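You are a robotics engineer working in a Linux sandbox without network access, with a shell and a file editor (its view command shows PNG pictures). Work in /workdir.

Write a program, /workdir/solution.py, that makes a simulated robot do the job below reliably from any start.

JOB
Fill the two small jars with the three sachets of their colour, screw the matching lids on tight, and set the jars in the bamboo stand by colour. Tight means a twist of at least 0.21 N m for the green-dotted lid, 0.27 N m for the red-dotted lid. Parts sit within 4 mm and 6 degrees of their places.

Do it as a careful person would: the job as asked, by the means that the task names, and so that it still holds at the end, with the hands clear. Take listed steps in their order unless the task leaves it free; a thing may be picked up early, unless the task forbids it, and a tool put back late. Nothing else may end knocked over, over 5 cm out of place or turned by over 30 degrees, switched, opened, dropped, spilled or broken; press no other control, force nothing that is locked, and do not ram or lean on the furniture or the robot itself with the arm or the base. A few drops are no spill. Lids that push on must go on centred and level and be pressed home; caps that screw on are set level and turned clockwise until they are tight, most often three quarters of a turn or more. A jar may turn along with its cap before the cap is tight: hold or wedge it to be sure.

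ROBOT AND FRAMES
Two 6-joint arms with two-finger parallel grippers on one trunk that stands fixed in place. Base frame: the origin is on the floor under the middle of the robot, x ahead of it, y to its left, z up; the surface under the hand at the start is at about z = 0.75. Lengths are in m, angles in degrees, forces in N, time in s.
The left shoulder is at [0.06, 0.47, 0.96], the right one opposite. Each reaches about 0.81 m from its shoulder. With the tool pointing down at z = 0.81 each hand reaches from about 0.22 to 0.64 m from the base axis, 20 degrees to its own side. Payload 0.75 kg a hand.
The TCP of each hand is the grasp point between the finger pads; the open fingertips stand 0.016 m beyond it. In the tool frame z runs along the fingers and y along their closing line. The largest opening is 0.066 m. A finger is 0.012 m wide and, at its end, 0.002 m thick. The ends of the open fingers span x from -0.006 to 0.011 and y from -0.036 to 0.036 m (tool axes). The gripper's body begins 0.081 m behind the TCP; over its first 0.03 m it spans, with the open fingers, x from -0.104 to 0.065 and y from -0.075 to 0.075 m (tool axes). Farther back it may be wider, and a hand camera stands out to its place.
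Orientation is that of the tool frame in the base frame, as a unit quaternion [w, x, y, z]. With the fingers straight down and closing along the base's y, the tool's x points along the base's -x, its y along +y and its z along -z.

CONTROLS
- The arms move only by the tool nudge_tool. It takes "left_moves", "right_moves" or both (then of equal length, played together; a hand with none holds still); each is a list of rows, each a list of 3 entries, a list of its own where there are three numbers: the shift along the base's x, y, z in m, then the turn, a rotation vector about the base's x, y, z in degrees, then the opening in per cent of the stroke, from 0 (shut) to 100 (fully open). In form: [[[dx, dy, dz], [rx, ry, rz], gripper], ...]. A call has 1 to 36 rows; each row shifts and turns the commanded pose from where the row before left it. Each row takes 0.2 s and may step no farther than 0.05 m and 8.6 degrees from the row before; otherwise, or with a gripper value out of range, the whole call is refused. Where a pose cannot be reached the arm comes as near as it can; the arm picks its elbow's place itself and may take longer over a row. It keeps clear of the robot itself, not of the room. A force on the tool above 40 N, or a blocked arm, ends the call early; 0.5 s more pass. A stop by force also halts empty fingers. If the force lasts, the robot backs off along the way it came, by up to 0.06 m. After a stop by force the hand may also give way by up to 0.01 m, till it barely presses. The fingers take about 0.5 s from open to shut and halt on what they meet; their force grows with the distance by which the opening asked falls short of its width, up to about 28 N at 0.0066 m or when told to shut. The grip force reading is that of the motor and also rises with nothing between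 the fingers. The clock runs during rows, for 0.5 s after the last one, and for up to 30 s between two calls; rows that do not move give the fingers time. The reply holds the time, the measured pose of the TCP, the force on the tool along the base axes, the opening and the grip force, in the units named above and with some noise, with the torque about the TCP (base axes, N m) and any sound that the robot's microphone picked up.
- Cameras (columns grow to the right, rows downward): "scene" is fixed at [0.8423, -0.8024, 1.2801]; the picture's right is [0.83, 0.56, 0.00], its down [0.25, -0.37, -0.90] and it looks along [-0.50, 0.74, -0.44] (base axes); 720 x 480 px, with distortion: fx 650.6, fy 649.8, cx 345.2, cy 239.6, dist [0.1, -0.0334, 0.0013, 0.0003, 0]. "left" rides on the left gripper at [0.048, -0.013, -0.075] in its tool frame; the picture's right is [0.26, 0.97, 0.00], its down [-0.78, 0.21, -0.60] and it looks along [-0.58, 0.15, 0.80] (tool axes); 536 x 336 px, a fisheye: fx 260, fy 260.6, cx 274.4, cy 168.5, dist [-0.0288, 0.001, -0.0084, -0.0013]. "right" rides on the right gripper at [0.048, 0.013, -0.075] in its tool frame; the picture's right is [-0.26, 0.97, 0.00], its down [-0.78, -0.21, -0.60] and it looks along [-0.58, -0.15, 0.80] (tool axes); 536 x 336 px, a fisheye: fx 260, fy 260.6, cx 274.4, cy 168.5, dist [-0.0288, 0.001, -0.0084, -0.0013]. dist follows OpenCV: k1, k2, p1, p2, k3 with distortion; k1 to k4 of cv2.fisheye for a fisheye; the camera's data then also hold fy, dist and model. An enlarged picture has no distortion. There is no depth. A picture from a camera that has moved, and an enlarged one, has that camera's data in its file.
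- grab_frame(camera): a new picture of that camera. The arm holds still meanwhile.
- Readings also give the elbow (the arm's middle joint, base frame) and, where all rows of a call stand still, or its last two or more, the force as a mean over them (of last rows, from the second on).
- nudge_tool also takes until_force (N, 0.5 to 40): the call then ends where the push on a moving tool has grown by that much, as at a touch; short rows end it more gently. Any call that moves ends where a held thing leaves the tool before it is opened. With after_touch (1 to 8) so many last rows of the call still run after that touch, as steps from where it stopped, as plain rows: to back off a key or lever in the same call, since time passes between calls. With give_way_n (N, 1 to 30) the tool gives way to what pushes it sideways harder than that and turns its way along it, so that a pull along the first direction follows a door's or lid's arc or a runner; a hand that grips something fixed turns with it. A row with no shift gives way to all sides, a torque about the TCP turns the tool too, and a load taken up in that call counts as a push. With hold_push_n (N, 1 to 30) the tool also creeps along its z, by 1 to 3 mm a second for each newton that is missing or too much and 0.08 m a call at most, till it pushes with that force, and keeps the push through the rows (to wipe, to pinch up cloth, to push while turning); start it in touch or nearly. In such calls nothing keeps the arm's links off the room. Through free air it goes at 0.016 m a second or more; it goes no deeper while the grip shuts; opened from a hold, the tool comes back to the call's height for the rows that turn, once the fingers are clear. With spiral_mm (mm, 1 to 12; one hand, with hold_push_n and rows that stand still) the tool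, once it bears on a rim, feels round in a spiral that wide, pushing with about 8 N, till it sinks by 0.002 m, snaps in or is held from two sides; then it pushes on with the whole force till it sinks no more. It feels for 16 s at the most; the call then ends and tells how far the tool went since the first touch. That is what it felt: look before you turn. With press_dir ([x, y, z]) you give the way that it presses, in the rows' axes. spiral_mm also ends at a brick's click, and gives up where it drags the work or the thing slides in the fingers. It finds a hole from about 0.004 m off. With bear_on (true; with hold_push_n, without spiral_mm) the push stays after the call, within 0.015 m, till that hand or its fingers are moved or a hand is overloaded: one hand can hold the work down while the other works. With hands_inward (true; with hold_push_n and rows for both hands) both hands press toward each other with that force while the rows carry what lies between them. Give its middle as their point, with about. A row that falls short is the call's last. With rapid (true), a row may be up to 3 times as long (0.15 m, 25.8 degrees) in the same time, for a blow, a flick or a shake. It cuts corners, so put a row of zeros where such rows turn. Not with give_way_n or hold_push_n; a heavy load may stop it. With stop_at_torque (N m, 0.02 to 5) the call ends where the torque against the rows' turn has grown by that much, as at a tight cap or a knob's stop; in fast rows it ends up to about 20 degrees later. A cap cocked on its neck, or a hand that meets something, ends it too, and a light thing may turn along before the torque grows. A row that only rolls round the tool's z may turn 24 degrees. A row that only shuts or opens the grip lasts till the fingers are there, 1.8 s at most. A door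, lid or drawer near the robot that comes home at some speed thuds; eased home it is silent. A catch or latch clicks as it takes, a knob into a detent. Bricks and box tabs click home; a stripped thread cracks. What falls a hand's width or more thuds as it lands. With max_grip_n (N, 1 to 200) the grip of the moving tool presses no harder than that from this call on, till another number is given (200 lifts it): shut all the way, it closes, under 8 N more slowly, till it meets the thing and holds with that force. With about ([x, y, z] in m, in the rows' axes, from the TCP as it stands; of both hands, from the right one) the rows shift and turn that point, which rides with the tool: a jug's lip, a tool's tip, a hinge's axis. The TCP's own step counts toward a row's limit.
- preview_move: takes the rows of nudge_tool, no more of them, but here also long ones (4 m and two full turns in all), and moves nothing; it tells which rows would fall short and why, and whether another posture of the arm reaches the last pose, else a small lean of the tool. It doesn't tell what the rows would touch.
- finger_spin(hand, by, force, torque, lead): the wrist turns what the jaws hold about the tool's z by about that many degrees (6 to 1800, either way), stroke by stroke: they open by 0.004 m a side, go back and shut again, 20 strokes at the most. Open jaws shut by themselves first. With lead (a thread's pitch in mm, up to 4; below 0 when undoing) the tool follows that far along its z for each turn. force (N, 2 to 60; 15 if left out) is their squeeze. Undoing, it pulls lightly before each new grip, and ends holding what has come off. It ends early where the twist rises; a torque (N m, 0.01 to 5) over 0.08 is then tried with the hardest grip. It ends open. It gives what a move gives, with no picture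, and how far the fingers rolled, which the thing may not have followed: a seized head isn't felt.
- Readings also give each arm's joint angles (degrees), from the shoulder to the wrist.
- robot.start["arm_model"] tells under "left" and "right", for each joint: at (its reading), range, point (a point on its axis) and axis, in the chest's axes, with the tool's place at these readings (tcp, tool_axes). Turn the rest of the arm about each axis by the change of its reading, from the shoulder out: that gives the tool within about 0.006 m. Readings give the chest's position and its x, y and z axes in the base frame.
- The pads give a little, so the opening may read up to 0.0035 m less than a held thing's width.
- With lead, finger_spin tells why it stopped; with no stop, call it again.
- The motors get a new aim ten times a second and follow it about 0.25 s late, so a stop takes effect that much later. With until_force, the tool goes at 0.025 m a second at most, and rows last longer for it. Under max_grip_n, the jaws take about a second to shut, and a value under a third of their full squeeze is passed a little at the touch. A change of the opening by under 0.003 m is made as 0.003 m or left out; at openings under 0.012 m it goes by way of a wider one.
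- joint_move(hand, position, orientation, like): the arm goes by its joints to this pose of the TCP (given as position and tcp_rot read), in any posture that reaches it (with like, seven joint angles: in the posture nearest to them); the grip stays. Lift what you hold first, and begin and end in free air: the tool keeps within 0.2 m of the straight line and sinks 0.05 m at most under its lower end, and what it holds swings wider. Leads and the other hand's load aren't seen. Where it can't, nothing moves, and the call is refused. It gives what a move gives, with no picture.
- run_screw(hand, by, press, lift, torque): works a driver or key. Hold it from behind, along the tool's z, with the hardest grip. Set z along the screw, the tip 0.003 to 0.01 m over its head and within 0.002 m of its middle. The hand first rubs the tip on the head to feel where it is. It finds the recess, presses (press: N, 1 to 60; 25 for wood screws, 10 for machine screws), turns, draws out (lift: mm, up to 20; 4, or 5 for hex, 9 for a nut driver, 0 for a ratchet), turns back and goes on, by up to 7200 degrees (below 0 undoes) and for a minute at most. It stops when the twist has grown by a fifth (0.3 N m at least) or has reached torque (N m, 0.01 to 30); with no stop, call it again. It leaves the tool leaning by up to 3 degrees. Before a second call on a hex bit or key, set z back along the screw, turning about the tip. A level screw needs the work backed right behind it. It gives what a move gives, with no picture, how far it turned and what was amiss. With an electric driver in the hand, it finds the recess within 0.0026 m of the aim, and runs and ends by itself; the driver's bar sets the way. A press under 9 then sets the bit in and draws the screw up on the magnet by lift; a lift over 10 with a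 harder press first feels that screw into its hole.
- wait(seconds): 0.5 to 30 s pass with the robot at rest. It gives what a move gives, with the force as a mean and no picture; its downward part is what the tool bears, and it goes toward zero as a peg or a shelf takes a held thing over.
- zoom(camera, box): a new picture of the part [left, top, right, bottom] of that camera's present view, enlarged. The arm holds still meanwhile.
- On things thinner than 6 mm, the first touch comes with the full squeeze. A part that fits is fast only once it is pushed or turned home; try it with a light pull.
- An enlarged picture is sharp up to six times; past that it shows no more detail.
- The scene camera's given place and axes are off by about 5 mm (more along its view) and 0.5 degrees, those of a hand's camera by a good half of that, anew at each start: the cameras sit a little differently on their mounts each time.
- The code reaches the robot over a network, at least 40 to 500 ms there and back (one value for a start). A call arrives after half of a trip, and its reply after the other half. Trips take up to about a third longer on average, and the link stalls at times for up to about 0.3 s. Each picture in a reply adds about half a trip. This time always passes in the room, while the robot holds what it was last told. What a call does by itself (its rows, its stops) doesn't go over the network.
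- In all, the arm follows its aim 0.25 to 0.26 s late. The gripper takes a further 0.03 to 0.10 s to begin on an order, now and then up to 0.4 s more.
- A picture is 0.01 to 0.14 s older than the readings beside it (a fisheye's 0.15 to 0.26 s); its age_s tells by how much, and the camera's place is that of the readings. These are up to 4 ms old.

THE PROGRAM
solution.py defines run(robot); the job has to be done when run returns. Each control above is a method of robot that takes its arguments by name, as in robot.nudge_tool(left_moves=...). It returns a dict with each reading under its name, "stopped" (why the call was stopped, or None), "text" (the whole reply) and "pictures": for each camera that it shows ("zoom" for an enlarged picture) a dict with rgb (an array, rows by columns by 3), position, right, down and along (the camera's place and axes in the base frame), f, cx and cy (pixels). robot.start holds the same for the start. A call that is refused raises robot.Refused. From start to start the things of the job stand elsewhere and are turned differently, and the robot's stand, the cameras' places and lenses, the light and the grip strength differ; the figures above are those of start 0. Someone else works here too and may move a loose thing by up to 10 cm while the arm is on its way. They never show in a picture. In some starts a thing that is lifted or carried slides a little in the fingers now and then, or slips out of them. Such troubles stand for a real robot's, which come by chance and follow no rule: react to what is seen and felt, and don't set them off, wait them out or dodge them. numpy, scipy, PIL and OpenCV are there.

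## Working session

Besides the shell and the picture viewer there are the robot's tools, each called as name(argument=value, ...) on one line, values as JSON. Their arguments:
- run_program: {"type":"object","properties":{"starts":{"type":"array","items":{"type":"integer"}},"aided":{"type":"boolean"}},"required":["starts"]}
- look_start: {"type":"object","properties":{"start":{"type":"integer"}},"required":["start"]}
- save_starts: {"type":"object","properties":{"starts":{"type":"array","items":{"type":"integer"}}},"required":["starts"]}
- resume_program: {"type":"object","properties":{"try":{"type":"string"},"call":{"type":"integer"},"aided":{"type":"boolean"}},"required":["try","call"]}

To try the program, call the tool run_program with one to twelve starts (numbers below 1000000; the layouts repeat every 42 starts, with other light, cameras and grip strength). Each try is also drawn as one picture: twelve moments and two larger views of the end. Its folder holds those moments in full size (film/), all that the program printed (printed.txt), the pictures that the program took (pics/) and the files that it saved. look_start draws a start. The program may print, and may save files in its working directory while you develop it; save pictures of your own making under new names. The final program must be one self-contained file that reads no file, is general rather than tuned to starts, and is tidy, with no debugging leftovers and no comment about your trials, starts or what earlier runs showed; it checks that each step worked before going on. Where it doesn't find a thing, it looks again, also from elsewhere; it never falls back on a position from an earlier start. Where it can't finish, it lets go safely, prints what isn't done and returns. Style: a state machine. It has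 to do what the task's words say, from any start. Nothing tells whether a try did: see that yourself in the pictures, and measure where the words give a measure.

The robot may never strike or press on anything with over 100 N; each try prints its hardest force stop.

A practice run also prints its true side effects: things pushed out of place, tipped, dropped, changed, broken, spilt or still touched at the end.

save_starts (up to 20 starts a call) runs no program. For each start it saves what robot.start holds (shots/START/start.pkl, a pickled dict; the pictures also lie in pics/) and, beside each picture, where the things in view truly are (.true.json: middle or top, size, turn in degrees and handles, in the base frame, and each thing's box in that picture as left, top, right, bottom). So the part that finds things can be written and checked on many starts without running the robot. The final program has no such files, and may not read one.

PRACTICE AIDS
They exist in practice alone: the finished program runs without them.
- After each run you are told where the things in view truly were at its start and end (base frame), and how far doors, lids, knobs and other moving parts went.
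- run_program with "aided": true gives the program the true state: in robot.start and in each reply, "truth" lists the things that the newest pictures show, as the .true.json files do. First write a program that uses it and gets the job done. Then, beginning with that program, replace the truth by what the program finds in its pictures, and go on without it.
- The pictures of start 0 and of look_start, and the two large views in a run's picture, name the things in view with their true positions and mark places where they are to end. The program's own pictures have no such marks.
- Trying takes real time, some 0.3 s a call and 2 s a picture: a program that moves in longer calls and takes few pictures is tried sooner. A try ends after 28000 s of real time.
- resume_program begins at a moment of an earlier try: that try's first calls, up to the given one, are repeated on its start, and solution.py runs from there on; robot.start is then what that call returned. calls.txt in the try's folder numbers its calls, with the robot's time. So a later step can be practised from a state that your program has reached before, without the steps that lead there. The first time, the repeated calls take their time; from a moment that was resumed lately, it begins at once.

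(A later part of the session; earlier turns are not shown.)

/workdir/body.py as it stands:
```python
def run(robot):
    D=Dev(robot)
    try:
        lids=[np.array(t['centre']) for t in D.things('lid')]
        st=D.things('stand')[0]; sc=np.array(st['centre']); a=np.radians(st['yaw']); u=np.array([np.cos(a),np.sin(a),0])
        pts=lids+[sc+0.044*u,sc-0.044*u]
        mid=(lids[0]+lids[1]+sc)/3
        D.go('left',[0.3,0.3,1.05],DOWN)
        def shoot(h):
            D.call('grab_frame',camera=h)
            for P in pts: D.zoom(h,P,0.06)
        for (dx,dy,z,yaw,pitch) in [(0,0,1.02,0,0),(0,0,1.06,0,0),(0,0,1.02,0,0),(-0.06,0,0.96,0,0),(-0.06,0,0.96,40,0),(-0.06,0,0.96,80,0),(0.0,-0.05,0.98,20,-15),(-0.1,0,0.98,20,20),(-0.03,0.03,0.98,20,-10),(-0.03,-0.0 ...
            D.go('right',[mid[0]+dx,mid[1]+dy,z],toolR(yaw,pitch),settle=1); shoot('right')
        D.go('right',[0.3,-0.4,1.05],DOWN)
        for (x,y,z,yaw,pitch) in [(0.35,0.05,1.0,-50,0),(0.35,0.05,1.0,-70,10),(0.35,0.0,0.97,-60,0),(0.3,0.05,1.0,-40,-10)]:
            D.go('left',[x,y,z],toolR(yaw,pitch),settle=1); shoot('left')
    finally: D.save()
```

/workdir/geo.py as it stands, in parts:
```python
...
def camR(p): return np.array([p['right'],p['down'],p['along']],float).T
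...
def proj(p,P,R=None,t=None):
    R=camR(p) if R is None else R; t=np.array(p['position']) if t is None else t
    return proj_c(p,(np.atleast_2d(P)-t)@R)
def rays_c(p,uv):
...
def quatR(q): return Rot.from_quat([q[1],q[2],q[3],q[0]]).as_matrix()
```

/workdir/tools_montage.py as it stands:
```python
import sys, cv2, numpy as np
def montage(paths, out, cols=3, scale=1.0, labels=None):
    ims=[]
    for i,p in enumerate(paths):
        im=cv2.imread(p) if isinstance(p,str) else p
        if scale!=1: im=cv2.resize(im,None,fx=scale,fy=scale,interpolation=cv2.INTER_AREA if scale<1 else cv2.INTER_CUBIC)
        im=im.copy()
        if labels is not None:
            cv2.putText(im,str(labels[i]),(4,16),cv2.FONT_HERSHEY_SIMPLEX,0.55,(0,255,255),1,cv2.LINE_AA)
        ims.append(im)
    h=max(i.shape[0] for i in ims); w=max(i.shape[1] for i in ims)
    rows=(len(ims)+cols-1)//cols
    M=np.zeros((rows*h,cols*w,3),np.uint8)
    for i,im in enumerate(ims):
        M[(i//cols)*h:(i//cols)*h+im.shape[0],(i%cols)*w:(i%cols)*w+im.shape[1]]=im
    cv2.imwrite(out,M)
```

run_program(starts=[2,4,11], aided=true)

```text
start 2: the program ran to its end; ended at 66 s after 97 calls; force stops 0; side effects: none; picture: runs/004_start2/film.png
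truly, at the start (base frame, m): bamboo jar stand middle [0.472, -0.125, 0.762], turned 147.0 degrees; small jar middle [0.501, -0.362, 0.817], turned 7.0 degrees; slim tea sachet middle [0.362, 0.201, 0.816], turned -85.0 degrees; slim tea sachet middle [0.371, 0.09, 0.816], turned -85.0 degrees; slim tea sachet middle [0.41, 0.149, 0.816], turned -85.0 degrees; small jar middle [0.495, -0.266, 0.817], turned 0.0 degrees; slim tea sachet middle [0.367, 0.146, 0.816], turned -85.0 degrees; slim tea sachet middle [0.406, 0.205, 0.816], turned -85.0 degrees; slim tea sachet middle [0.415, 0.094, 0.816], turned -85.0 degrees; green-dotted lid middle [0.345, -0.265, 0.758], turned -90.0 degrees; red-dotted lid middle [0.337, -0.35, 0.758], turned -96.0 degrees; sachet rack middle [0.389, 0.147, 0.775], turned -85.0 degrees; kitchen scale tare button middle [0.557, 0.04, 0.769], slid to -0.0 (shut 0.0, open 0.002); kitchen scale middle [0.64, 0.1, 0.759], turned -87.0 degrees
truly, at the end (base frame, m): bamboo jar stand middle [0.472, -0.125, 0.762], turned 147.0 degrees; small jar middle [0.501, -0.362, 0.817], turned 7.0 degrees; slim tea sachet middle [0.362, 0.201, 0.816], turned -85.0 degrees; slim tea sachet middle [0.371, 0.09, 0.816], turned -85.0 degrees; slim tea sachet middle [0.41, 0.149, 0.816], turned -85.0 degrees; small jar middle [0.495, -0.266, 0.817], turned 0.0 degrees; slim tea sachet middle [0.367, 0.146, 0.816], turned -85.0 degrees; slim tea sachet middle [0.406, 0.205, 0.816], turned -85.0 degrees; slim tea sachet middle [0.415, 0.094, 0.816], turned -85.0 degrees; green-dotted lid middle [0.345, -0.265, 0.758], turned -90.0 degrees; red-dotted lid middle [0.337, -0.35, 0.758], turned -96.0 degrees; sachet rack middle [0.389, 0.147, 0.775],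 turned -85.0 degrees; kitchen scale tare button middle [0.557, 0.04, 0.769], slid to -0.0 (shut 0.0, open 0.002); kitchen scale middle [0.64, 0.1, 0.759], turned -87.0 degrees; cereal bowl middle [0.63, -0.33, 0.784], turned -90.0 degrees
truly, parts that move: kitchen scale tare button slides from 0 (shut) to 2 (open) mm: -0 at the start, -0 to -0 on the way, -0 at the end
66 0.1 stop None []
right t 7.2 cmd [ 0.3847 -0.2467  1.06  ] err mm [ 1.6  1.2 -5.6] rot [-0.3  0.8  0. ] F [-4.5, -2.5, -7.2] T [0.15, -0.31, -0.04] open 0.066 0.2 stop None []
right t 10.6 cmd [ 0.3847 -0.2467  1.02  ] err mm [1.1 0.7 0.1] rot [-0.1  0.5 -0.1] F [8.0, 5.0, 4.0] T [-0.24, 0.25, -0.02] open 0.066 0.1 stop None []
right t 14.2 cmd [ 0.3247 -0.2467  0.96  ] err mm [-0.6 -2.6 -2.1] rot [-0.6  0.9 -0.1] F [10.1, 7.5, 1.9] T [-0.21, 0.28, 0.02] open 0.066 0.1 stop None []
right t 18.3 cmd [ 0.3247 -0.2467  0.96  ] err mm [-1.5 -1.7 -3. ] rot [0.2 1.2 0.1] F [2.7, 2.8, -1.6] T [0.0, -0.1, -0.01] open 0.066 0.0 stop None []
right t 22.6 cmd [ 0.3247 -0.2467  0.96  ] err mm [-2.3 -2.7 -1.3] rot [-0.2  1.5 -0.3] F [-3.6, -4.7, -5.4] T [0.27, -0.25, -0.04] open 0.066 0.0 stop None []
right t 26.8 cmd [ 0.3847 -0.2967  0.98  ] err mm [-2.5 -2.5  3.1] rot [ 0.5 -0.1  0.4] F [-11.5, -5.9, -3.4] T [0.07, -0.37, 0.03] open 0.066 0.0 stop None []
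right t 30.9 cmd [ 0.2847 -0.2467  0.98  ] err mm [-0.4 -1.8 -0.2] rot [-0.3  0.8 -0. ] F [7.9, 8.2, 0.7] T [-0.24, 0.24, -0.07] open 0.066 0.1 stop None []
right t 34.7 cmd [ 0.3547 -0.2167  0.98  ] err mm [-1.4 -2.5  3.6] rot [ 0.6 -0.  -0.3] F [-10.4, -7.7, -4.0] T [0.17, -0.31, -0.04] open 0.066 0.0 stop None []
right t 38.2 cmd [ 0.3547 -0.2767  0.98  ] err mm [-1.2  1.1 -3.3] rot [-0.   1.3 -0.2] F [10.8, 8.0, 2.0] T [-0.07, 0.3, -0.05] open 0.066 0.1 stop None []
right t 42.6 cmd [ 0.3547 -0.2167  0.98  ] err mm [-2.8 -4.7  2.7] rot [-0.2 -0.1 -0.1] F [-9.0, -7.6, -2.2] T [-0.24, 0.24, 0.11] open 0.066 0.1 stop None []
right t 46.4 cmd [ 0.3847 -0.2467  1.02  ] err mm [ -2.1  -0.6 -10.8] rot [-0.6  1.6 -0.3] F [0.4, 0.3, -6.8] T [0.23, -0.2, -0.03] open 0.066 0.1 stop None []
right t 50.3 cmd [ 0.3  -0.4   1.05] err mm [4.8 1.6 2.9] rot [0.5 0.1 0.2] F [9.7, 3.0, 3.0] T [0.04, -0.33, -0.01] open 0.066 0.1 stop None []
left t 52.7 cmd [0.35 0.05 1.  ] err mm [-1.4  1.2  1.5] rot [-0.2  0.7  0.3] F [-10.9, 16.5, -7.1] T [-0.27, -0.17, 0.01] open 0.066 0.0 stop None []
left t 56.4 cmd [0.35 0.05 1.  ] err mm [ -0.2  -1.4 -13.5] rot [1.2 2.2 0.3] F [10.8, -16.0, 3.5] T [0.31, 0.08, 0.0] open 0.066 0.1 stop None []
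left t 59.8 cmd [0.35 0.   0.97] err mm [ 0.3  1.6 -0.2] rot [-0.3  1.1  0.1] F [-13.1, 21.8, -7.6] T [-0.28, -0.04, -0.02] open 0.066 0.2 stop None []
left t 63.5 cmd [0.3  0.05 1.  ] err mm [  1.8  -1.1 -14. ] rot [1. 1. 0.] F [11.5, -19.4, 4.1] T [-0.22, -0.24, -0.02] open 0.066 0.2 stop None []

start 4: the program ran to its end; ended at 61 s after 97 calls; force stops 0; side effects: none; picture: runs/004_start4/film.png
truly, at the start (base frame, m): bamboo jar stand middle [0.397, -0.088, 0.762], turned 28.0 degrees; small jar middle [0.427, -0.328, 0.817], turned -71.0 degrees; slim tea sachet middle [0.374, 0.177, 0.816], turned -97.0 degrees; slim tea sachet middle [0.36, 0.066, 0.816], turned -97.0 degrees; slim tea sachet middle [0.411, 0.116, 0.816], turned -97.0 degrees; small jar middle [0.473, -0.22, 0.817], turned 3.0 degrees; slim tea sachet middle [0.367, 0.122, 0.816], turned -97.0 degrees; slim tea sachet middle [0.418, 0.172, 0.816], turned -97.0 degrees; slim tea sachet middle [0.403, 0.061, 0.816], turned -97.0 degrees; green-dotted lid middle [0.339, -0.216, 0.758], turned -85.0 degrees; red-dotted lid middle [0.345, -0.315, 0.758], turned -90.0 degrees; sachet rack middle [0.389, 0.119, 0.775], turned -97.0 degrees; kitchen scale tare button middle [0.557, 0.09, 0.769], slid to -0.0 (shut 0.0, open 0.002); cereal bowl middle [0.63, -0.28, 0.784], turned -90.0 degrees; kitchen scale middle [0.64, 0.15, 0.759], turned -87.0 degrees
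truly, at the end (base frame, m): bamboo jar stand middle [0.397, -0.088, 0.762], turned 28.0 degrees; small jar middle [0.427, -0.328, 0.817], turned -71.0 degrees; slim tea sachet middle [0.374, 0.177, 0.816], turned -97.0 degrees; slim tea sachet middle [0.36, 0.066, 0.816], turned -97.0 degrees; slim tea sachet middle [0.411, 0.116, 0.816], turned -97.0 degrees; small jar middle [0.473, -0.22, 0.817], turned 3.0 degrees; slim tea sachet middle [0.367, 0.122, 0.816], turned -97.0 degrees; slim tea sachet middle [0.418, 0.172, 0.816], turned -97.0 degrees; slim tea sachet middle [0.403, 0.061, 0.816], turned -97.0 degrees; green-dotted lid middle [0.339, -0.216, 0.758], turned -85.0 degrees; red-dotted lid middle [0.345, -0.315, 0.758], turned -90.0 degrees; sachet rack middle [0.389, 0.119, 0.775], turned -97.0 degrees; kitchen scale tare button middle [0.557, 0.09, 0.769], slid to -0.0 (shut 0.0, open 0.002); kitchen scale middle [0.64, 0.15, 0.759], turned -87.0 degrees; cereal bowl middle [0.63, -0.28, 0.784], turned -90.0 degrees
truly, parts that move: kitchen scale tare button slides from 0 (shut) to 2 (open) mm: -0 at the start, -0 to -0 on the way, -0 at the end
t 6.0 cmd [ 0.3603 -0.2063  1.06  ] err mm [  1.5   2.5 -11.1] rot [-1.   1.1  0. ] F [-0.3, -0.9, -8.1] T [0.23, -0.26, 0.0] open 0.0659 0.1 stop None []
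right t 9.2 cmd [ 0.3603 -0.2063  1.02  ] err mm [ 1.8  2.1 -5.2] rot [-0.6  0.7 -0.1] F [11.1, 10.0, 5.0] T [-0.27, 0.25, -0.04] open 0.0659 0.0 stop None []
right t 12.6 cmd [ 0.3003 -0.2063  0.96  ] err mm [ 2.1  0.1 -3.5] rot [-0.7  0.6  0. ] F [10.2, 10.7, 1.1] T [-0.25, 0.25, 0.01] open 0.0659 0.0 stop None []
right t 16.4 cmd [ 0.3003 -0.2063  0.96  ] err mm [-0.4 -0.3 -3.7] rot [-0.4  1.2 -0. ] F [5.9, 7.0, 0.3] T [-0.27, 0.18, 0.0] open 0.0659 0.1 stop None []
right t 20.5 cmd [ 0.3003 -0.2063  0.96  ] err mm [-2.  -1.4 -3. ] rot [-0.4  1.7 -0.3] F [-2.0, -2.1, -5.0] T [0.18, -0.06, -0.08] open 0.0659 0.2 stop None []
right t 24.5 cmd [ 0.3603 -0.2563  0.98  ] err mm [-1.2 -1.3  4.1] rot [ 0.6 -0.2  0.4] F [-12.2, -7.4, -4.6] T [0.13, -0.33, 0.01] open 0.0659 0.1 stop None []
right t 28.3 cmd [ 0.2603 -0.2063  0.98  ] err mm [ 0.8 -0.7 -0.4] rot [-0.6  0.7  0. ] F [6.1, 10.0, 2.3] T [-0.31, 0.21, -0.05] open 0.0659 0.1 stop None []
right t 31.9 cmd [ 0.3303 -0.1763  0.98  ] err mm [-2.  -2.3  2.6] rot [ 0.2 -0.1 -0.1] F [-10.4, -9.4, -4.2] T [0.2, -0.31, -0.03] open 0.0659 0.0 stop None []
right t 35.0 cmd [ 0.3303 -0.2363  0.98  ] err mm [ 0.3  1.  -4.7] rot [-0.5  1.3 -0.2] F [11.2, 9.5, 2.8] T [-0.16, 0.3, -0.04] open 0.0659 0.1 stop None []
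right t 39.2 cmd [ 0.3303 -0.1763  0.98  ] err mm [-2.  -3.8  2.7] rot [-0.8 -0.2  0.2] F [-9.1, -10.4, -2.3] T [-0.27, 0.24, 0.11] open 0.0659 0.1 stop None []
right t 42.7 cmd [ 0.3603 -0.2063  1.02  ] err mm [ -0.4   1.6 -11.5] rot [-1.   1.5 -0.3] F [-0.3, 0.5, -8.3] T [0.26, -0.25, -0.02] open 0.0659 0.0 stop None []
right t 46.5 cmd [ 0.3  -0.4   1.05] err mm [3.3 1.5 2.9] rot [0.3 0.2 0.1] F [11.2, 2.7, 3.6] T [0.03, -0.34, -0.03] open 0.0659 0.2 stop None []
left t 48.8 cmd [0.35 0.05 1.  ] err mm [1.1 2.6 2.3] rot [-0.5  0.6  0.3] F [-11.7, 16.4, -5.7] T [-0.2, -0.26, 0.03] open 0.0659 0.0 stop None []
left t 52.2 cmd [0.35 0.05 1.  ] err mm [  0.2  -1.2 -13.2] rot [1.4 2.3 0. ] F [10.6, -16.1, 3.7] T [0.28, 0.13, -0.03] open 0.0659 0.0 stop None []
left t 55.3 cmd [0.35 0.   0.97] err mm [-0.5  1.3  0.9] rot [-0.5  1.1 -0.3] F [-12.9, 21.2, -6.4] T [-0.29, -0.07, 0.01] open 0.0659 0.0 stop None []
left t 58.7 cmd [0.3  0.05 1.  ] err mm [  2.4  -1.7 -13.8] rot [0.8 1.2 0.2] F [12.4, -20.0, 2.6] T [-0.06, -0.14, 0.0] open 0.0659 0.1 stop None []

start 11: the program ran to its end; ended at 66 s after 95 calls; force stops 0; side effects: none; picture: runs/004_start11/film.png
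truly, at the start (base frame, m): bamboo jar stand middle [0.447, -0.108, 0.762], turned -42.0 degrees; small jar middle [0.49, -0.377, 0.817], turned -135.0 degrees; slim tea sachet middle [0.34, 0.191, 0.816], turned -79.0 degrees; slim tea sachet middle [0.361, 0.081, 0.816], turned -79.0 degrees; slim tea sachet middle [0.393, 0.144, 0.816], turned -79.0 degrees; small jar middle [0.493, -0.265, 0.817], turned -156.0 degrees; slim tea sachet middle [0.35, 0.136, 0.816], turned -79.0 degrees; slim tea sachet middle [0.383, 0.199, 0.816], turned -79.0 degrees; slim tea sachet middle [0.404, 0.089, 0.816], turned -79.0 degrees; green-dotted lid middle [0.307, -0.281, 0.758], turned -73.0 degrees; red-dotted lid middle [0.376, -0.379, 0.758], turned -83.0 degrees; sachet rack middle [0.372, 0.14, 0.775], turned -79.0 degrees; kitchen scale tare button middle [0.557, 0.041, 0.769], slid to -0.0 (shut 0.0, open 0.002); kitchen scale middle [0.64, 0.1, 0.759], turned -87.0 degrees
truly, at the end (base frame, m): bamboo jar stand middle [0.447, -0.108, 0.762], turned -42.0 degrees; small jar middle [0.49, -0.377, 0.817], turned -135.0 degrees; slim tea sachet middle [0.34, 0.191, 0.816], turned -79.0 degrees; slim tea sachet middle [0.361, 0.081, 0.816], turned -79.0 degrees; slim tea sachet middle [0.393, 0.144, 0.816], turned -79.0 degrees; small jar middle [0.493, -0.265, 0.817], turned -156.0 degrees; slim tea sachet middle [0.35, 0.136, 0.816], turned -79.0 degrees; slim tea sachet middle [0.383, 0.199, 0.816], turned -79.0 degrees; slim tea sachet middle [0.404, 0.089, 0.816], turned -79.0 degrees; green-dotted lid middle [0.307, -0.281, 0.758], turned -73.0 degrees; red-dotted lid middle [0.376, -0.379, 0.758], turned -83.0 degrees; sachet rack middle [0.372, 0.14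, 0.775], turned -79.0 degrees; kitchen scale tare button middle [0.557, 0.041, 0.769], slid to -0.0 (shut 0.0, open 0.002); kitchen scale middle [0.64, 0.1, 0.759], turned -87.0 degrees; cereal bowl middle [0.63, -0.33, 0.784], turned -90.0 degrees
truly, parts that move: kitchen scale tare button slides from 0 (shut) to 2 (open) mm: -0 at the start, -0 to -0 on the way, -0 at the end
]
right t 7.0 cmd [ 0.3767 -0.256   1.06  ] err mm [  0.1   0.6 -12. ] rot [-0.7  1.5  0. ] F [-0.2, 0.7, -7.4] T [0.11, -0.26, 0.0] open 0.0661 0.1 stop None []
right t 10.6 cmd [ 0.3767 -0.256   1.02  ] err mm [ 0.6  0.  -4.7] rot [-0.2  0.7  0. ] F [9.7, 6.7, 3.5] T [-0.21, 0.18, -0.02] open 0.0661 0.2 stop None []
right t 14.0 cmd [ 0.3167 -0.256   0.96  ] err mm [-1.2 -0.3 -4.8] rot [-0.2  0.8  0. ] F [11.8, 8.2, 0.9] T [-0.22, 0.14, 0.05] open 0.0661 0.0 stop None []
right t 18.1 cmd [ 0.3167 -0.256   0.96  ] err mm [-3.2 -2.  -4.2] rot [-0.1  1.7 -0.2] F [0.4, 2.1, -5.2] T [0.13, -0.22, -0.03] open 0.0661 0.1 stop None []
right t 22.3 cmd [ 0.3167 -0.256   0.96  ] err mm [-3.8 -2.9 -0.6] rot [-0.2  2.2 -0.4] F [-4.3, -2.6, -4.6] T [0.1, -0.04, -0.04] open 0.0661 0.0 stop None []
right t 26.6 cmd [ 0.3767 -0.306   0.98  ] err mm [-4.  -1.7  3.4] rot [0.8 0.2 0.1] F [-12.9, -6.3, -4.2] T [0.06, -0.28, 0.03] open 0.0661 0.1 stop None []
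right t 30.7 cmd [ 0.2767 -0.256   0.98  ] err mm [-0.2 -0.6 -0.3] rot [0.  0.8 0.1] F [8.1, 8.8, 3.4] T [-0.2, 0.24, -0.06] open 0.0661 0.0 stop None []
right t 34.5 cmd [ 0.3467 -0.226   0.98  ] err mm [-4.  -3.5  4.1] rot [ 0.8  0.3 -0.1] F [-10.0, -8.1, -4.1] T [0.11, -0.25, -0.03] open 0.0661 0.1 stop None []
right t 37.9 cmd [ 0.3467 -0.286   0.98  ] err mm [-0.6  1.3 -5.7] rot [ 0.1  1.5 -0.3] F [12.2, 8.7, 1.6] T [-0.09, 0.26, -0.07] open 0.0661 0.0 stop None []
right t 42.5 cmd [ 0.3467 -0.226   0.98  ] err mm [-3.2 -4.1  3.5] rot [-0.3 -0.4 -0.1] F [-9.5, -7.9, -2.1] T [-0.2, 0.18, 0.1] open 0.0661 0.1 stop None []
right t 46.5 cmd [ 0.3767 -0.256   1.02  ] err mm [ -1.8   0.2 -10.7] rot [-0.5  1.8 -0.2] F [-0.6, -0.1, -7.6] T [0.19, -0.18, -0.03] open 0.0661 0.1 stop None []
right t 50.3 cmd [ 0.3  -0.4   1.05] err mm [2.4 1.8 1.6] rot [ 0.5  0.5 -0.1] F [10.9, 3.7, 3.5] T [0.04, -0.27, -0.05] open 0.0661 0.1 stop None []
left t 52.8 cmd [0.35 0.05 1.  ] err mm [0.8 3.  3.8] rot [-0.4  0.7  0.2] F [-11.4, 14.9, -6.8] T [-0.12, -0.18, 0.04] open 0.0661 0.1 stop None []
left t 56.6 cmd [0.35 0.05 1.  ] err mm [  0.8  -1.1 -12.6] rot [1.4 2.2 0. ] F [11.0, -15.5, 3.3] T [0.3, 0.12, 0.03] open 0.0661 0.2 stop None []
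left t 60.1 cmd [0.35 0.   0.97] err mm [0.  2.1 2. ] rot [-0.3  0.8 -0. ] F [-12.6, 21.1, -6.8] T [-0.3, -0.07, 0.01] open 0.0661 0.1 stop None []
left t 63.9 cmd [0.3  0.05 1.  ] err mm [  1.8  -2.  -13.1] rot [ 0.7  1.1 -0.1] F [11.3, -18.3, 2.1] T [-0.22, -0.27, 0.0] open 0.0661 0.1 stop None []
```

```bash
cd /workdir; ls runs
```

```text
003_start0
004_start11
004_start2
004_start4
```

```bash
cd /workdir
python3 - <<'E'
from tools_montage import *
import numpy as np
ims=[]
for i in (1,2,3,5,6,7,9,13):
    im=cv2.imread(f'shots/{i}/pics/000_right.png').astype(np.float32)+4
    L=np.log(cv2.GaussianBlur(im,(0,0),0.8)); B,G,R=L[...,0],L[...,1],L[...,2]
    red=(R-G)-1.0*(G-B)
    green=G-R
    v=np.zeros_like(im); v[...,2]=np.clip(red*200,0,255); v[...,1]=np.clip(green*300,0,255)
    ims+= [np.clip(im-4,0,255).astype(np.uint8),v.astype(np.uint8)]
montage(ims,'tmp/m1.png',4,0.9)
E
```

```text
(no output)
```

View /workdir/tmp/m1.png

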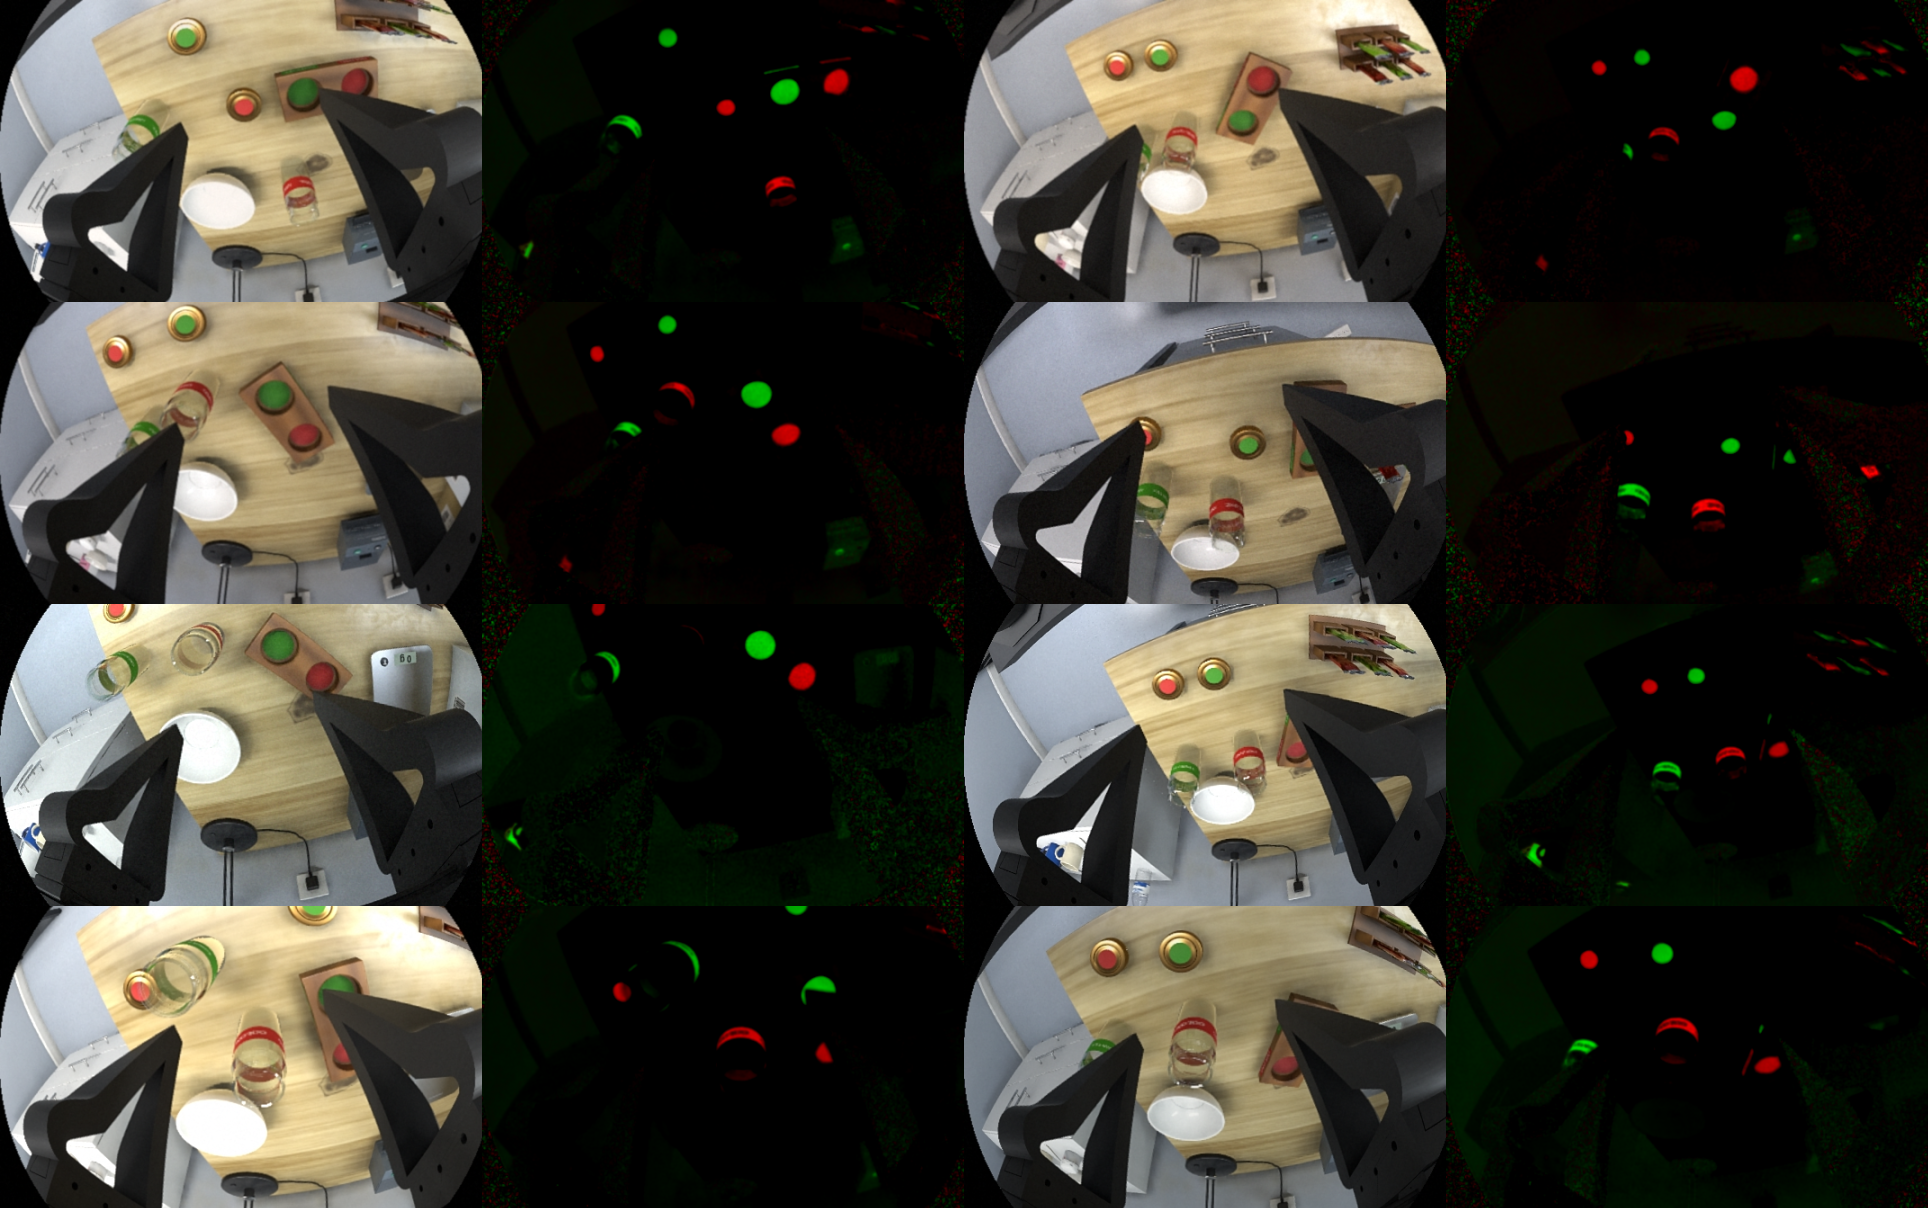

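```bash
cd /workdir; cat >> geo.py <<'E'
import glob, os
from scipy.ndimage import map_coordinates
from scipy.optimize import least_squares
def load_pic(path):
    p=json.load(open(path[:-4]+'.json')); p['rgb']=cv2.imread(path)[...,::-1].copy()
    for k in('position','right','down','along'): p[k]=np.array(p[k])
    return p
def score(rgb,col,s=1.0):
    L=np.log(cv2.GaussianBlur(rgb.astype(np.float32),(0,0),s)+8); R,G,B=L[...,0],L[...,1],L[...,2]
    return (R-G)-np.maximum(G-B,0) if col=='red' else np.minimum(G-R,G-B)*1.5
def sample(img,uv):
    uv=np.asarray(uv,np.float32); sh=uv.shape[:-1]; u=uv.reshape(-1,sh[-1],2) if len(sh)>1 else uv[None]
    o=cv2.remap(img,u[...,0].copy(),u[...,1].copy(),cv2.INTER_LINEAR,borderMode=cv2.BORDER_REPLICATE)
    return o.reshape(sh+img.shape[2:])
def blob_edges(rgb,col,near=None,thr=0.3):
    S=score(rgb,col); m=(S>thr).astype(np.uint8)
    cs,_=cv2.findContours(m,cv2.RETR_EXTERNAL,cv2.CHAIN_APPROX_NONE)
    cs=[c[:,0].astype(float) for c in cs if cv2.contourArea(c)>300]
    if not cs: return None
    c=min(cs,key=lambda c:np.linalg.norm(c.mean(0)-near))
    t=np.roll(c,-4,0)-np.roll(c,4,0); n=np.stack([t[:,1],-t[:,0]],1); n/=np.linalg.norm(n,axis=1,keepdims=True)+1e-9
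    if np.mean(np.sum(n*(c-c.mean(0)),1))<0: n=-n
    s=np.linspace(-4,4,33); P=sample(rgb.astype(np.float32),c[:,None]+n[:,None]*s[None,:,None])
    a=P[:,:4].mean(1); b=P[:,-4:].mean(1); d=a-b
    w=np.einsum('ijk,ik->ij',P-b[:,None],d)/(np.sum(d*d,1)[:,None]+1e-6)
    off=-4+ (np.clip(w,0,1).mean(1))*8
    return c+n*off[:,None]
E
cat > an1.py <<'E'
from geo import *
import sys
def views(run):
    log=pickle.load(open(run+'/log.pkl','rb')); out=[]; files=sorted(glob.glob(run+'/pics/*.png'))[3:]; fi=0; last=None
    for name,k,r in log:
        if name=='nudge_tool': last=r
        if 'pictures' in r and r['pictures']:
            p=load_pic(files[fi]); fi+=1
            if name=='grab_frame': out.append(dict(hand=k['camera'],read=last,pic=p,zooms=[],truth=r['truth']))
            else: out[-1]['zooms'].append(p)
    return out
if __name__=='__main__':
  data=[]
  for st in (2,4,11):
    V=views(f'runs/004_start{st}')
    T={t['name']:t for t in json.load(open(f'shots/{st}/pics/000_scene.true.json'))['things']}
    s=T['bamboo jar stand']; a=np.radians(s['yaw']); u=np.array([np.cos(a),np.sin(a),0])
    marks=[('red',np.array(T['red-dotted lid']['centre'])+[0,0,.008]),('green',np.array(T['green-dotted lid']['centre'])+[0,0,.008]),('green',s['centre']-0.044*u),('red',s['centre']+0.044*u)]
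    for v in V:
        v['obs']={}
        for z in v['zooms']:
            d=[np.linalg.norm(proj(z,P)[0]-268) for c,P in marks]; j=int(np.argmin(d))
            e=blob_edges(z['rgb'],marks[j][0],proj(z,marks[j][1])[0])
            if e is None: continue
            el=cv2.fitEllipse(e.astype(np.float32)); 
            A=Rot.from_euler('z',el[2],degrees=True).as_matrix()[:2,:2]; q=(e-el[0])@A/(np.array(el[1])/2)
            res=(np.linalg.norm(q,axis=1)-1)*min(el[1])/2
            v['obs'][j]=(rays_c(z,e),z['f'],np.std(res))
        print(st,v['hand'],{j:round(o[2],2) for j,o in v['obs'].items()})
        v['zooms']=None; v['pic']['rgb']=None
    data.append((st,marks,V))
  pickle.dump(data,open('tmp/an1.pkl','wb'))
E
python3 an1.py | awk 'NR%3==0'; python3 -c "
from tools_montage import *
import glob
f=sorted(glob.glob('runs/004_start2/pics/*.png'))[3:]
montage(f[:5]+f[15:20]+f[60:65],'tmp/m1.png',5,0.65)"
```

```text
2 right {1: np.float64(0.09), 0: np.float64(0.1), 3: np.float64(0.97), 2: np.float64(2.69)}
2 right {1: np.float64(0.1), 3: np.float64(1.6), 2: np.float64(1.49)}
2 right {1: np.float64(0.1), 0: np.float64(0.09), 3: np.float64(6.16), 2: np.float64(1.59)}
2 right {1: np.float64(0.09), 0: np.float64(0.09), 3: np.float64(0.98), 2: np.float64(3.06)}
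2 left {1: np.float64(3.47), 3: np.float64(1.54), 2: np.float64(1.51)}
4 right {1: np.float64(0.08), 0: np.float64(0.07), 3: np.float64(1.04), 2: np.float64(0.11)}
4 right {1: np.float64(0.07), 0: np.float64(0.05), 3: np.float64(1.58), 2: np.float64(1.55)}
4 right {1: np.float64(0.08), 0: np.float64(0.05), 3: np.float64(3.77), 2: np.float64(1.49)}
4 right {1: np.float64(0.07), 0: np.float64(0.07), 3: np.float64(1.72), 2: np.float64(0.11)}
4 left {1: np.float64(3.84), 0: np.float64(3.8), 3: np.float64(1.57), 2: np.float64(1.58)}
11 right {0: np.float64(0.09), 3: np.float64(6.21), 2: np.float64(0.99)}
11 right {1: np.float64(0.12), 0: np.float64(0.08), 3: np.float64(4.02), 2: np.float64(4.83)}
11 right {1: np.float64(0.1), 0: np.float64(0.09), 3: np.float64(6.18)}
11 right {1: np.float64(0.1), 0: np.float64(0.09), 3: np.float64(1.55)}
11 left {3: np.float64(1.63), 2: np.float64(1.59)}
11 left {1: np.float64(1.99), 3: np.float64(1.59), 2: np.float64(1.61)}
```

View /workdir/tmp/m1.png

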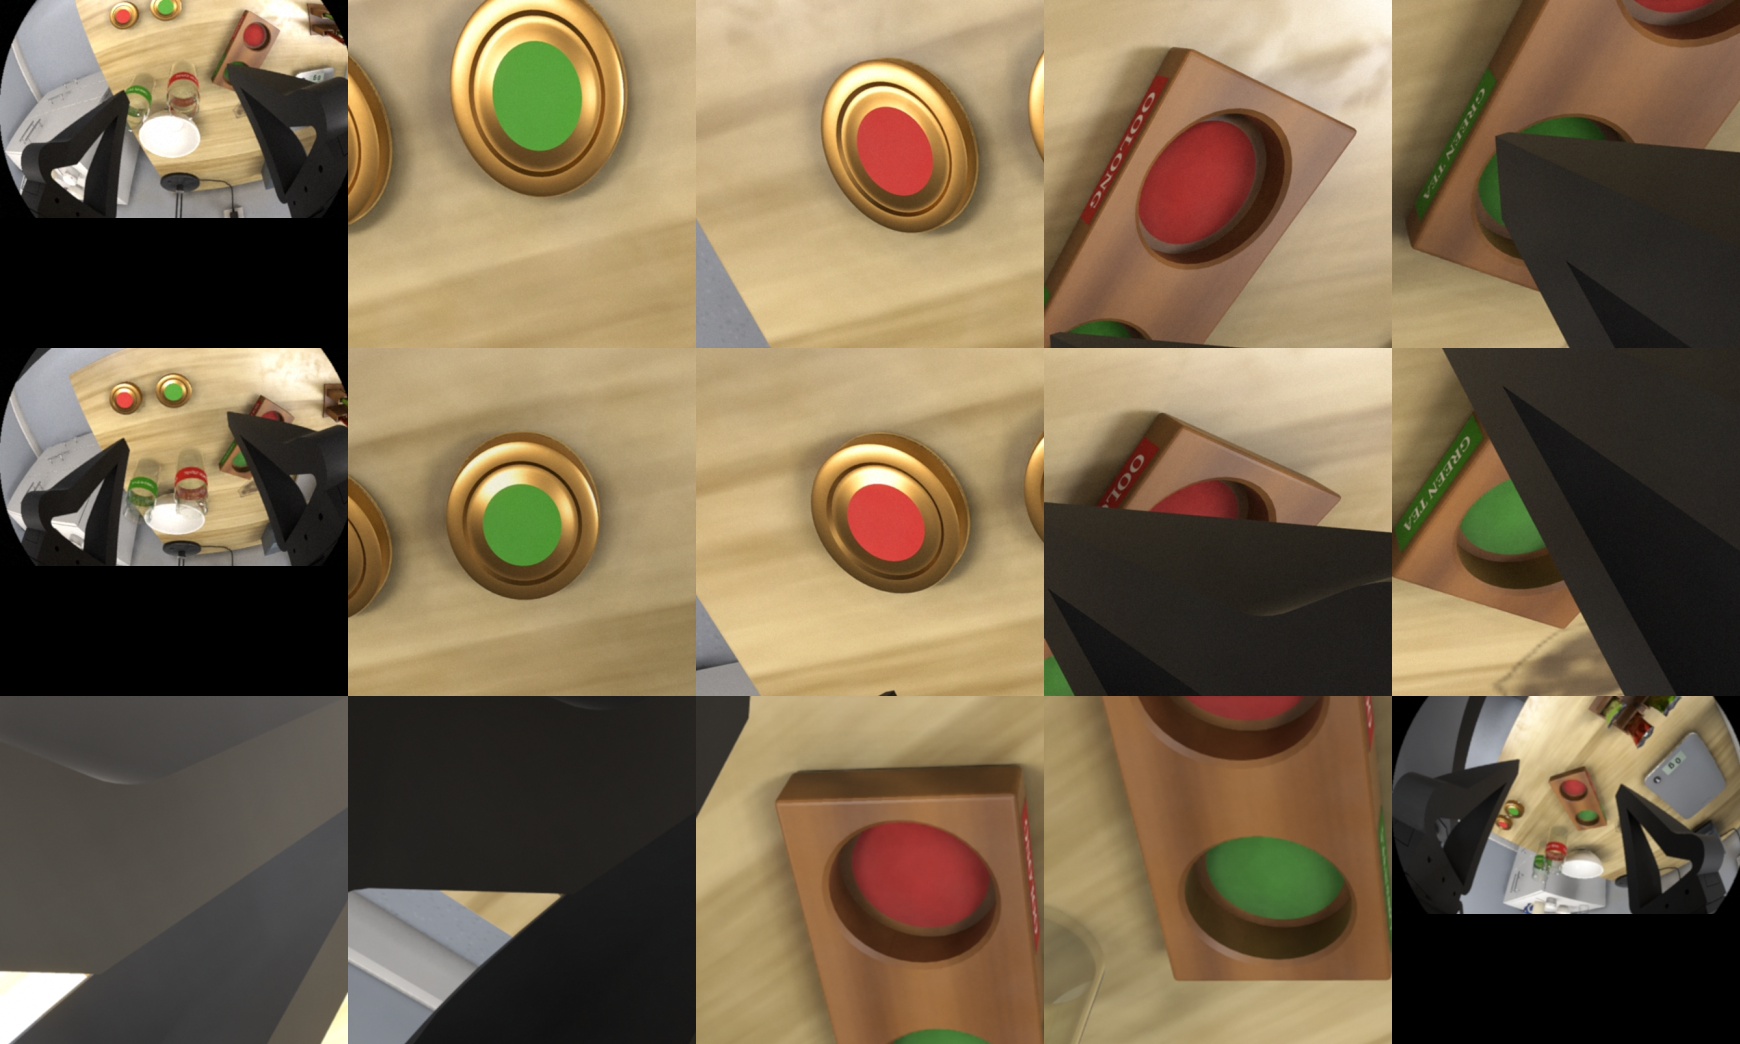

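```bash
cd /workdir; cat > an2.py <<'E'
from geo import *
from scipy.sparse import lil_matrix
np.set_printoptions(suppress=True,linewidth=200,precision=2)
data=pickle.load(open('tmp/an1.pkl','rb'))
def hit(o,D,z): return o[:2]+D[:,:2]*((z-o[2])/D[:,2])[:,None]
for st,marks,V in data:
    V=[v for v in V if sum(1 for j,o in v['obs'].items() if j<2 and o[2]<0.3)>=1 and len(v['obs'])>=3 and v['hand']=='right']
    sc=(marks[2][1]+marks[3][1])/2; u=(marks[3][1]-marks[2][1])/0.088
    def vres(v,x,g):
        rd,zd,rf,zf,rl,zl,sp=g[:7]/1000; off=np.r_[0,0,g[7:13]].reshape(4,2)/1000
        R=Rot.from_rotvec(x[:3],degrees=True).as_matrix()@camR(v['pic']); o=v['pic']['position']+x[3:]/1000; out=[]
        for j,(rays,f,sd) in v['obs'].items():
            D=rays[::6]@R.T
            if j<2:
                if sd>0.3: continue
                c=marks[j][1][:2]+off[j]; r=np.linalg.norm(hit(o,D,zd)-c,axis=1)-rd
            else:
                c=(sc+u*sp*(j-2.5))[:2]+off[j]; r=np.maximum(np.linalg.norm(hit(o,D,zf)-c,axis=1)-rf,np.linalg.norm(hit(o,D,zl)-c,axis=1)-rl)*0.5
            out.append(r*1000)
        return np.concatenate(out)
    g0=np.r_[15,765.5,27,756,31,772,88,np.zeros(6)]
    X=[]
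    for v in V:
        x=np.zeros(6)
        for s in(3,0.5,0.1): x=least_squares(lambda x:np.r_[vres(v,x,g0),x*0.01],x,loss='cauchy',f_scale=s).x
        X.append(x)
    def F(p): return np.concatenate([vres(v,p[13+6*i:19+6*i],p[:13]) for i,v in enumerate(V)]+[p[7:13]*0.3,[(p[1]-765.5)*0.3]])
    r=least_squares(F,np.r_[g0,np.concatenate(X)],loss='cauchy',f_scale=0.05,max_nfev=40)
    print(st,'geom',r.x[:13],np.median(abs(r.fun)))
    for i,v in enumerate(V):
        x=r.x[13+6*i:19+6*i]; dR=Rot.from_rotvec(x[:3],degrees=True).as_matrix(); tcp=np.array(v['read']['right_position']); c=v['pic']['position']
        q=v['read']['right_joint angles']; Rt=quatR(v['read']['right_tcp_rot']); A=Rot.from_euler('z',q[0],degrees=True).as_matrix()
        print('  q',np.array(q)[[0,1,3,4,5,6]].round(0),'rot(arm frame)',x[:3]@A,'tcp err',(x[3:]+1000*(dR@(tcp-c)-(tcp-c)))@A,len(v['obs']))
E
python3 an2.py
```

```text
2 geom [ 11.78 765.58  20.4  758.41  24.17 771.81  14.77   0.05 -18.4   -0.02 -67.37 -48.8  -33.84] 0.025660132628519544
  q [34.  8. 88.  0. 84. 34.] rot(arm frame) [-2.11 -0.28  0.14] tcp err [-11.02 -22.83 -68.31] 4
  q [34.  8. 82.  0. 92. 34.] rot(arm frame) [-2.62 -0.94 -0.18] tcp err [-13.29 -21.15 -75.72] 4
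  q [34.  8. 88.  0. 85. 34.] rot(arm frame) [-2.31 -0.62  0.11] tcp err [-12.07 -22.32 -68.81] 4
  q [ 40.   1. 108.   0.  71.  40.] rot(arm frame) [-2.08 -0.52  0.75] tcp err [ -1.85 -27.81 -55.23] 4
  q [ 40.   1. 109.   1.  71.  -1.] rot(arm frame) [-2.38 -0.46  0.8 ] tcp err [  0.79 -21.7  -55.77] 4
  q [ 40.   1. 109.   1.  72. -40.] rot(arm frame) [-2.37  0.1   0.77] tcp err [  0.32 -16.13 -55.13] 3
  q [27. 12. 90.  2. 92.  6.] rot(arm frame) [-2.18 -0.45  0.21] tcp err [ -7.07 -10.71 -63.62] 3
  q [ 51. -16. 125. -12.  55.  36.] rot(arm frame) [-2.28 -0.5   0.93] tcp err [  6.76 -31.65 -54.45] 4
  q [39. 12. 89.  4. 88. 18.] rot(arm frame) [-2.44 -0.71  0.36] tcp err [-11.57 -25.95 -62.92] 4
  q [32.  8. 97.  3. 86. 12.] rot(arm frame) [-2.76 -0.41  0.47] tcp err [ -3.49 -15.99 -61.44] 3
  q [36.  9. 94.  9. 81. 64.] rot(arm frame) [-2.39 -0.86  0.4 ] tcp err [-14.11 -29.86 -62.76] 3
  q [34.  8. 90.  0. 84. 35.] rot(arm frame) [-2.62 -0.87  0.21] tcp err [-12.34 -21.58 -66.34] 4
4 geom [ 14.76 769.96  25.43 761.58  29.66 777.61  94.82   0.9   -1.18   1.63  -3.27  -0.18  -5.4 ] 0.026716274121646802
  q [41. 10. 87.  0. 84. 41.] rot(arm frame) [-0.32  1.1   2.51] tcp err [-1.36 -3.54 -2.58] 4
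  q [41.  9. 80.  0. 92. 41.] rot(arm frame) [0.18 1.05 2.4 ] tcp err [-1.12 -5.54 -2.03] 4
  q [41.  9. 87.  0. 85. 41.] rot(arm frame) [-0.18  1.11  2.49] tcp err [-1.2  -4.04 -2.58] 4
  q [ 47.   4. 106.   0.  72.  47.] rot(arm frame) [-0.03  1.02  2.5 ] tcp err [-0.56 -5.   -1.29] 3
  q [ 47.   3. 106.   1.  72.   7.] rot(arm frame) [0.04 1.03 2.53] tcp err [-1.19 -5.25 -0.85] 4
  q [ 47.   3. 106.   1.  72. -33.] rot(arm frame) [0.34 1.19 2.56] tcp err [-1.   -6.41  0.07] 3
  q [33. 12. 90.  4. 92. 12.] rot(arm frame) [1.1  1.02 2.44] tcp err [-0.96 -4.84 -0.22] 4
  q [ 60. -12. 121. -15.  57.  46.] rot(arm frame) [-1.    1.63  2.09] tcp err [-0.27 -6.87 -2.41] 4
  q [45. 14. 87.  4. 88. 25.] rot(arm frame) [0.51 0.88 2.48] tcp err [-1.21 -5.6  -0.79] 4
  q [39.  9. 96.  4. 86. 18.] rot(arm frame) [0.74 1.02 2.5 ] tcp err [-0.8  -4.77 -0.51] 3
  q [43. 10. 92.  9. 81. 71.] rot(arm frame) [0.3  0.48 2.58] tcp err [-0.55 -5.52 -1.34] 4
  q [41. 10. 88.  0. 85. 42.] rot(arm frame) [0.23 1.08 2.47] tcp err [-0.77 -5.82 -1.31] 4
11 geom [ 14.85 766.53  25.69 757.49  30.2  774.12  97.25   0.42  -1.13  -2.43  -3.37  -4.98  -0.03] 0.03895869598775307
  q [34.  6. 91.  0. 84. 34.] rot(arm frame) [-1.16 -0.63  4.1 ] tcp err [-3.77  1.6   1.74] 3
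  q [34.  6. 85.  0. 91. 34.] rot(arm frame) [-0.95 -0.62  3.87] tcp err [-3.19  0.73  2.41] 4
  q [34.  5. 92.  0. 83. 34.] rot(arm frame) [-1.24 -0.6   4.1 ] tcp err [-3.45  1.99  1.74] 3
  q [ 40.  -1. 112.   0.  70.  40.] rot(arm frame) [-1.12 -0.54  4.34] tcp err [-2.54  1.74  2.55] 4
  q [ 39.  -1. 112.   1.  71.  -1.] rot(arm frame) [-1.14 -0.76  4.36] tcp err [-3.82 -0.78  2.86] 4
  q [ 39.  -1. 111.   1.  72. -41.] rot(arm frame) [-1.12 -0.58  4.35] tcp err [-2.27 -2.83  3.32] 3
  q [26. 10. 93.  2. 92.  6.] rot(arm frame) [-0.62 -0.74  4.12] tcp err [-2.34 -0.03  2.09] 3
  q [ 51. -19. 127. -11.  55.  36.] rot(arm frame) [-1.92 -0.13  4.26] tcp err [-2.91  2.16  2.55] 4
  q [38. 10. 93.  4. 87. 18.] rot(arm frame) [-0.75 -0.76  4.08] tcp err [-3.1   0.52  2.32] 4
  q [ 31.   6. 100.   3.  85.  11.] rot(arm frame) [-0.59 -0.52  4.04] tcp err [-2.28 -0.56  2.45] 3
  q [36.  6. 97.  9. 80. 64.] rot(arm frame) [-0.93 -1.17  4.08] tcp err [-2.27  2.12  2.37] 4
  q [34.  6. 92.  1. 84. 34.] rot(arm frame) [-1.1  -0.77  4.02] tcp err [-3.59  1.57  2.51] 4
```

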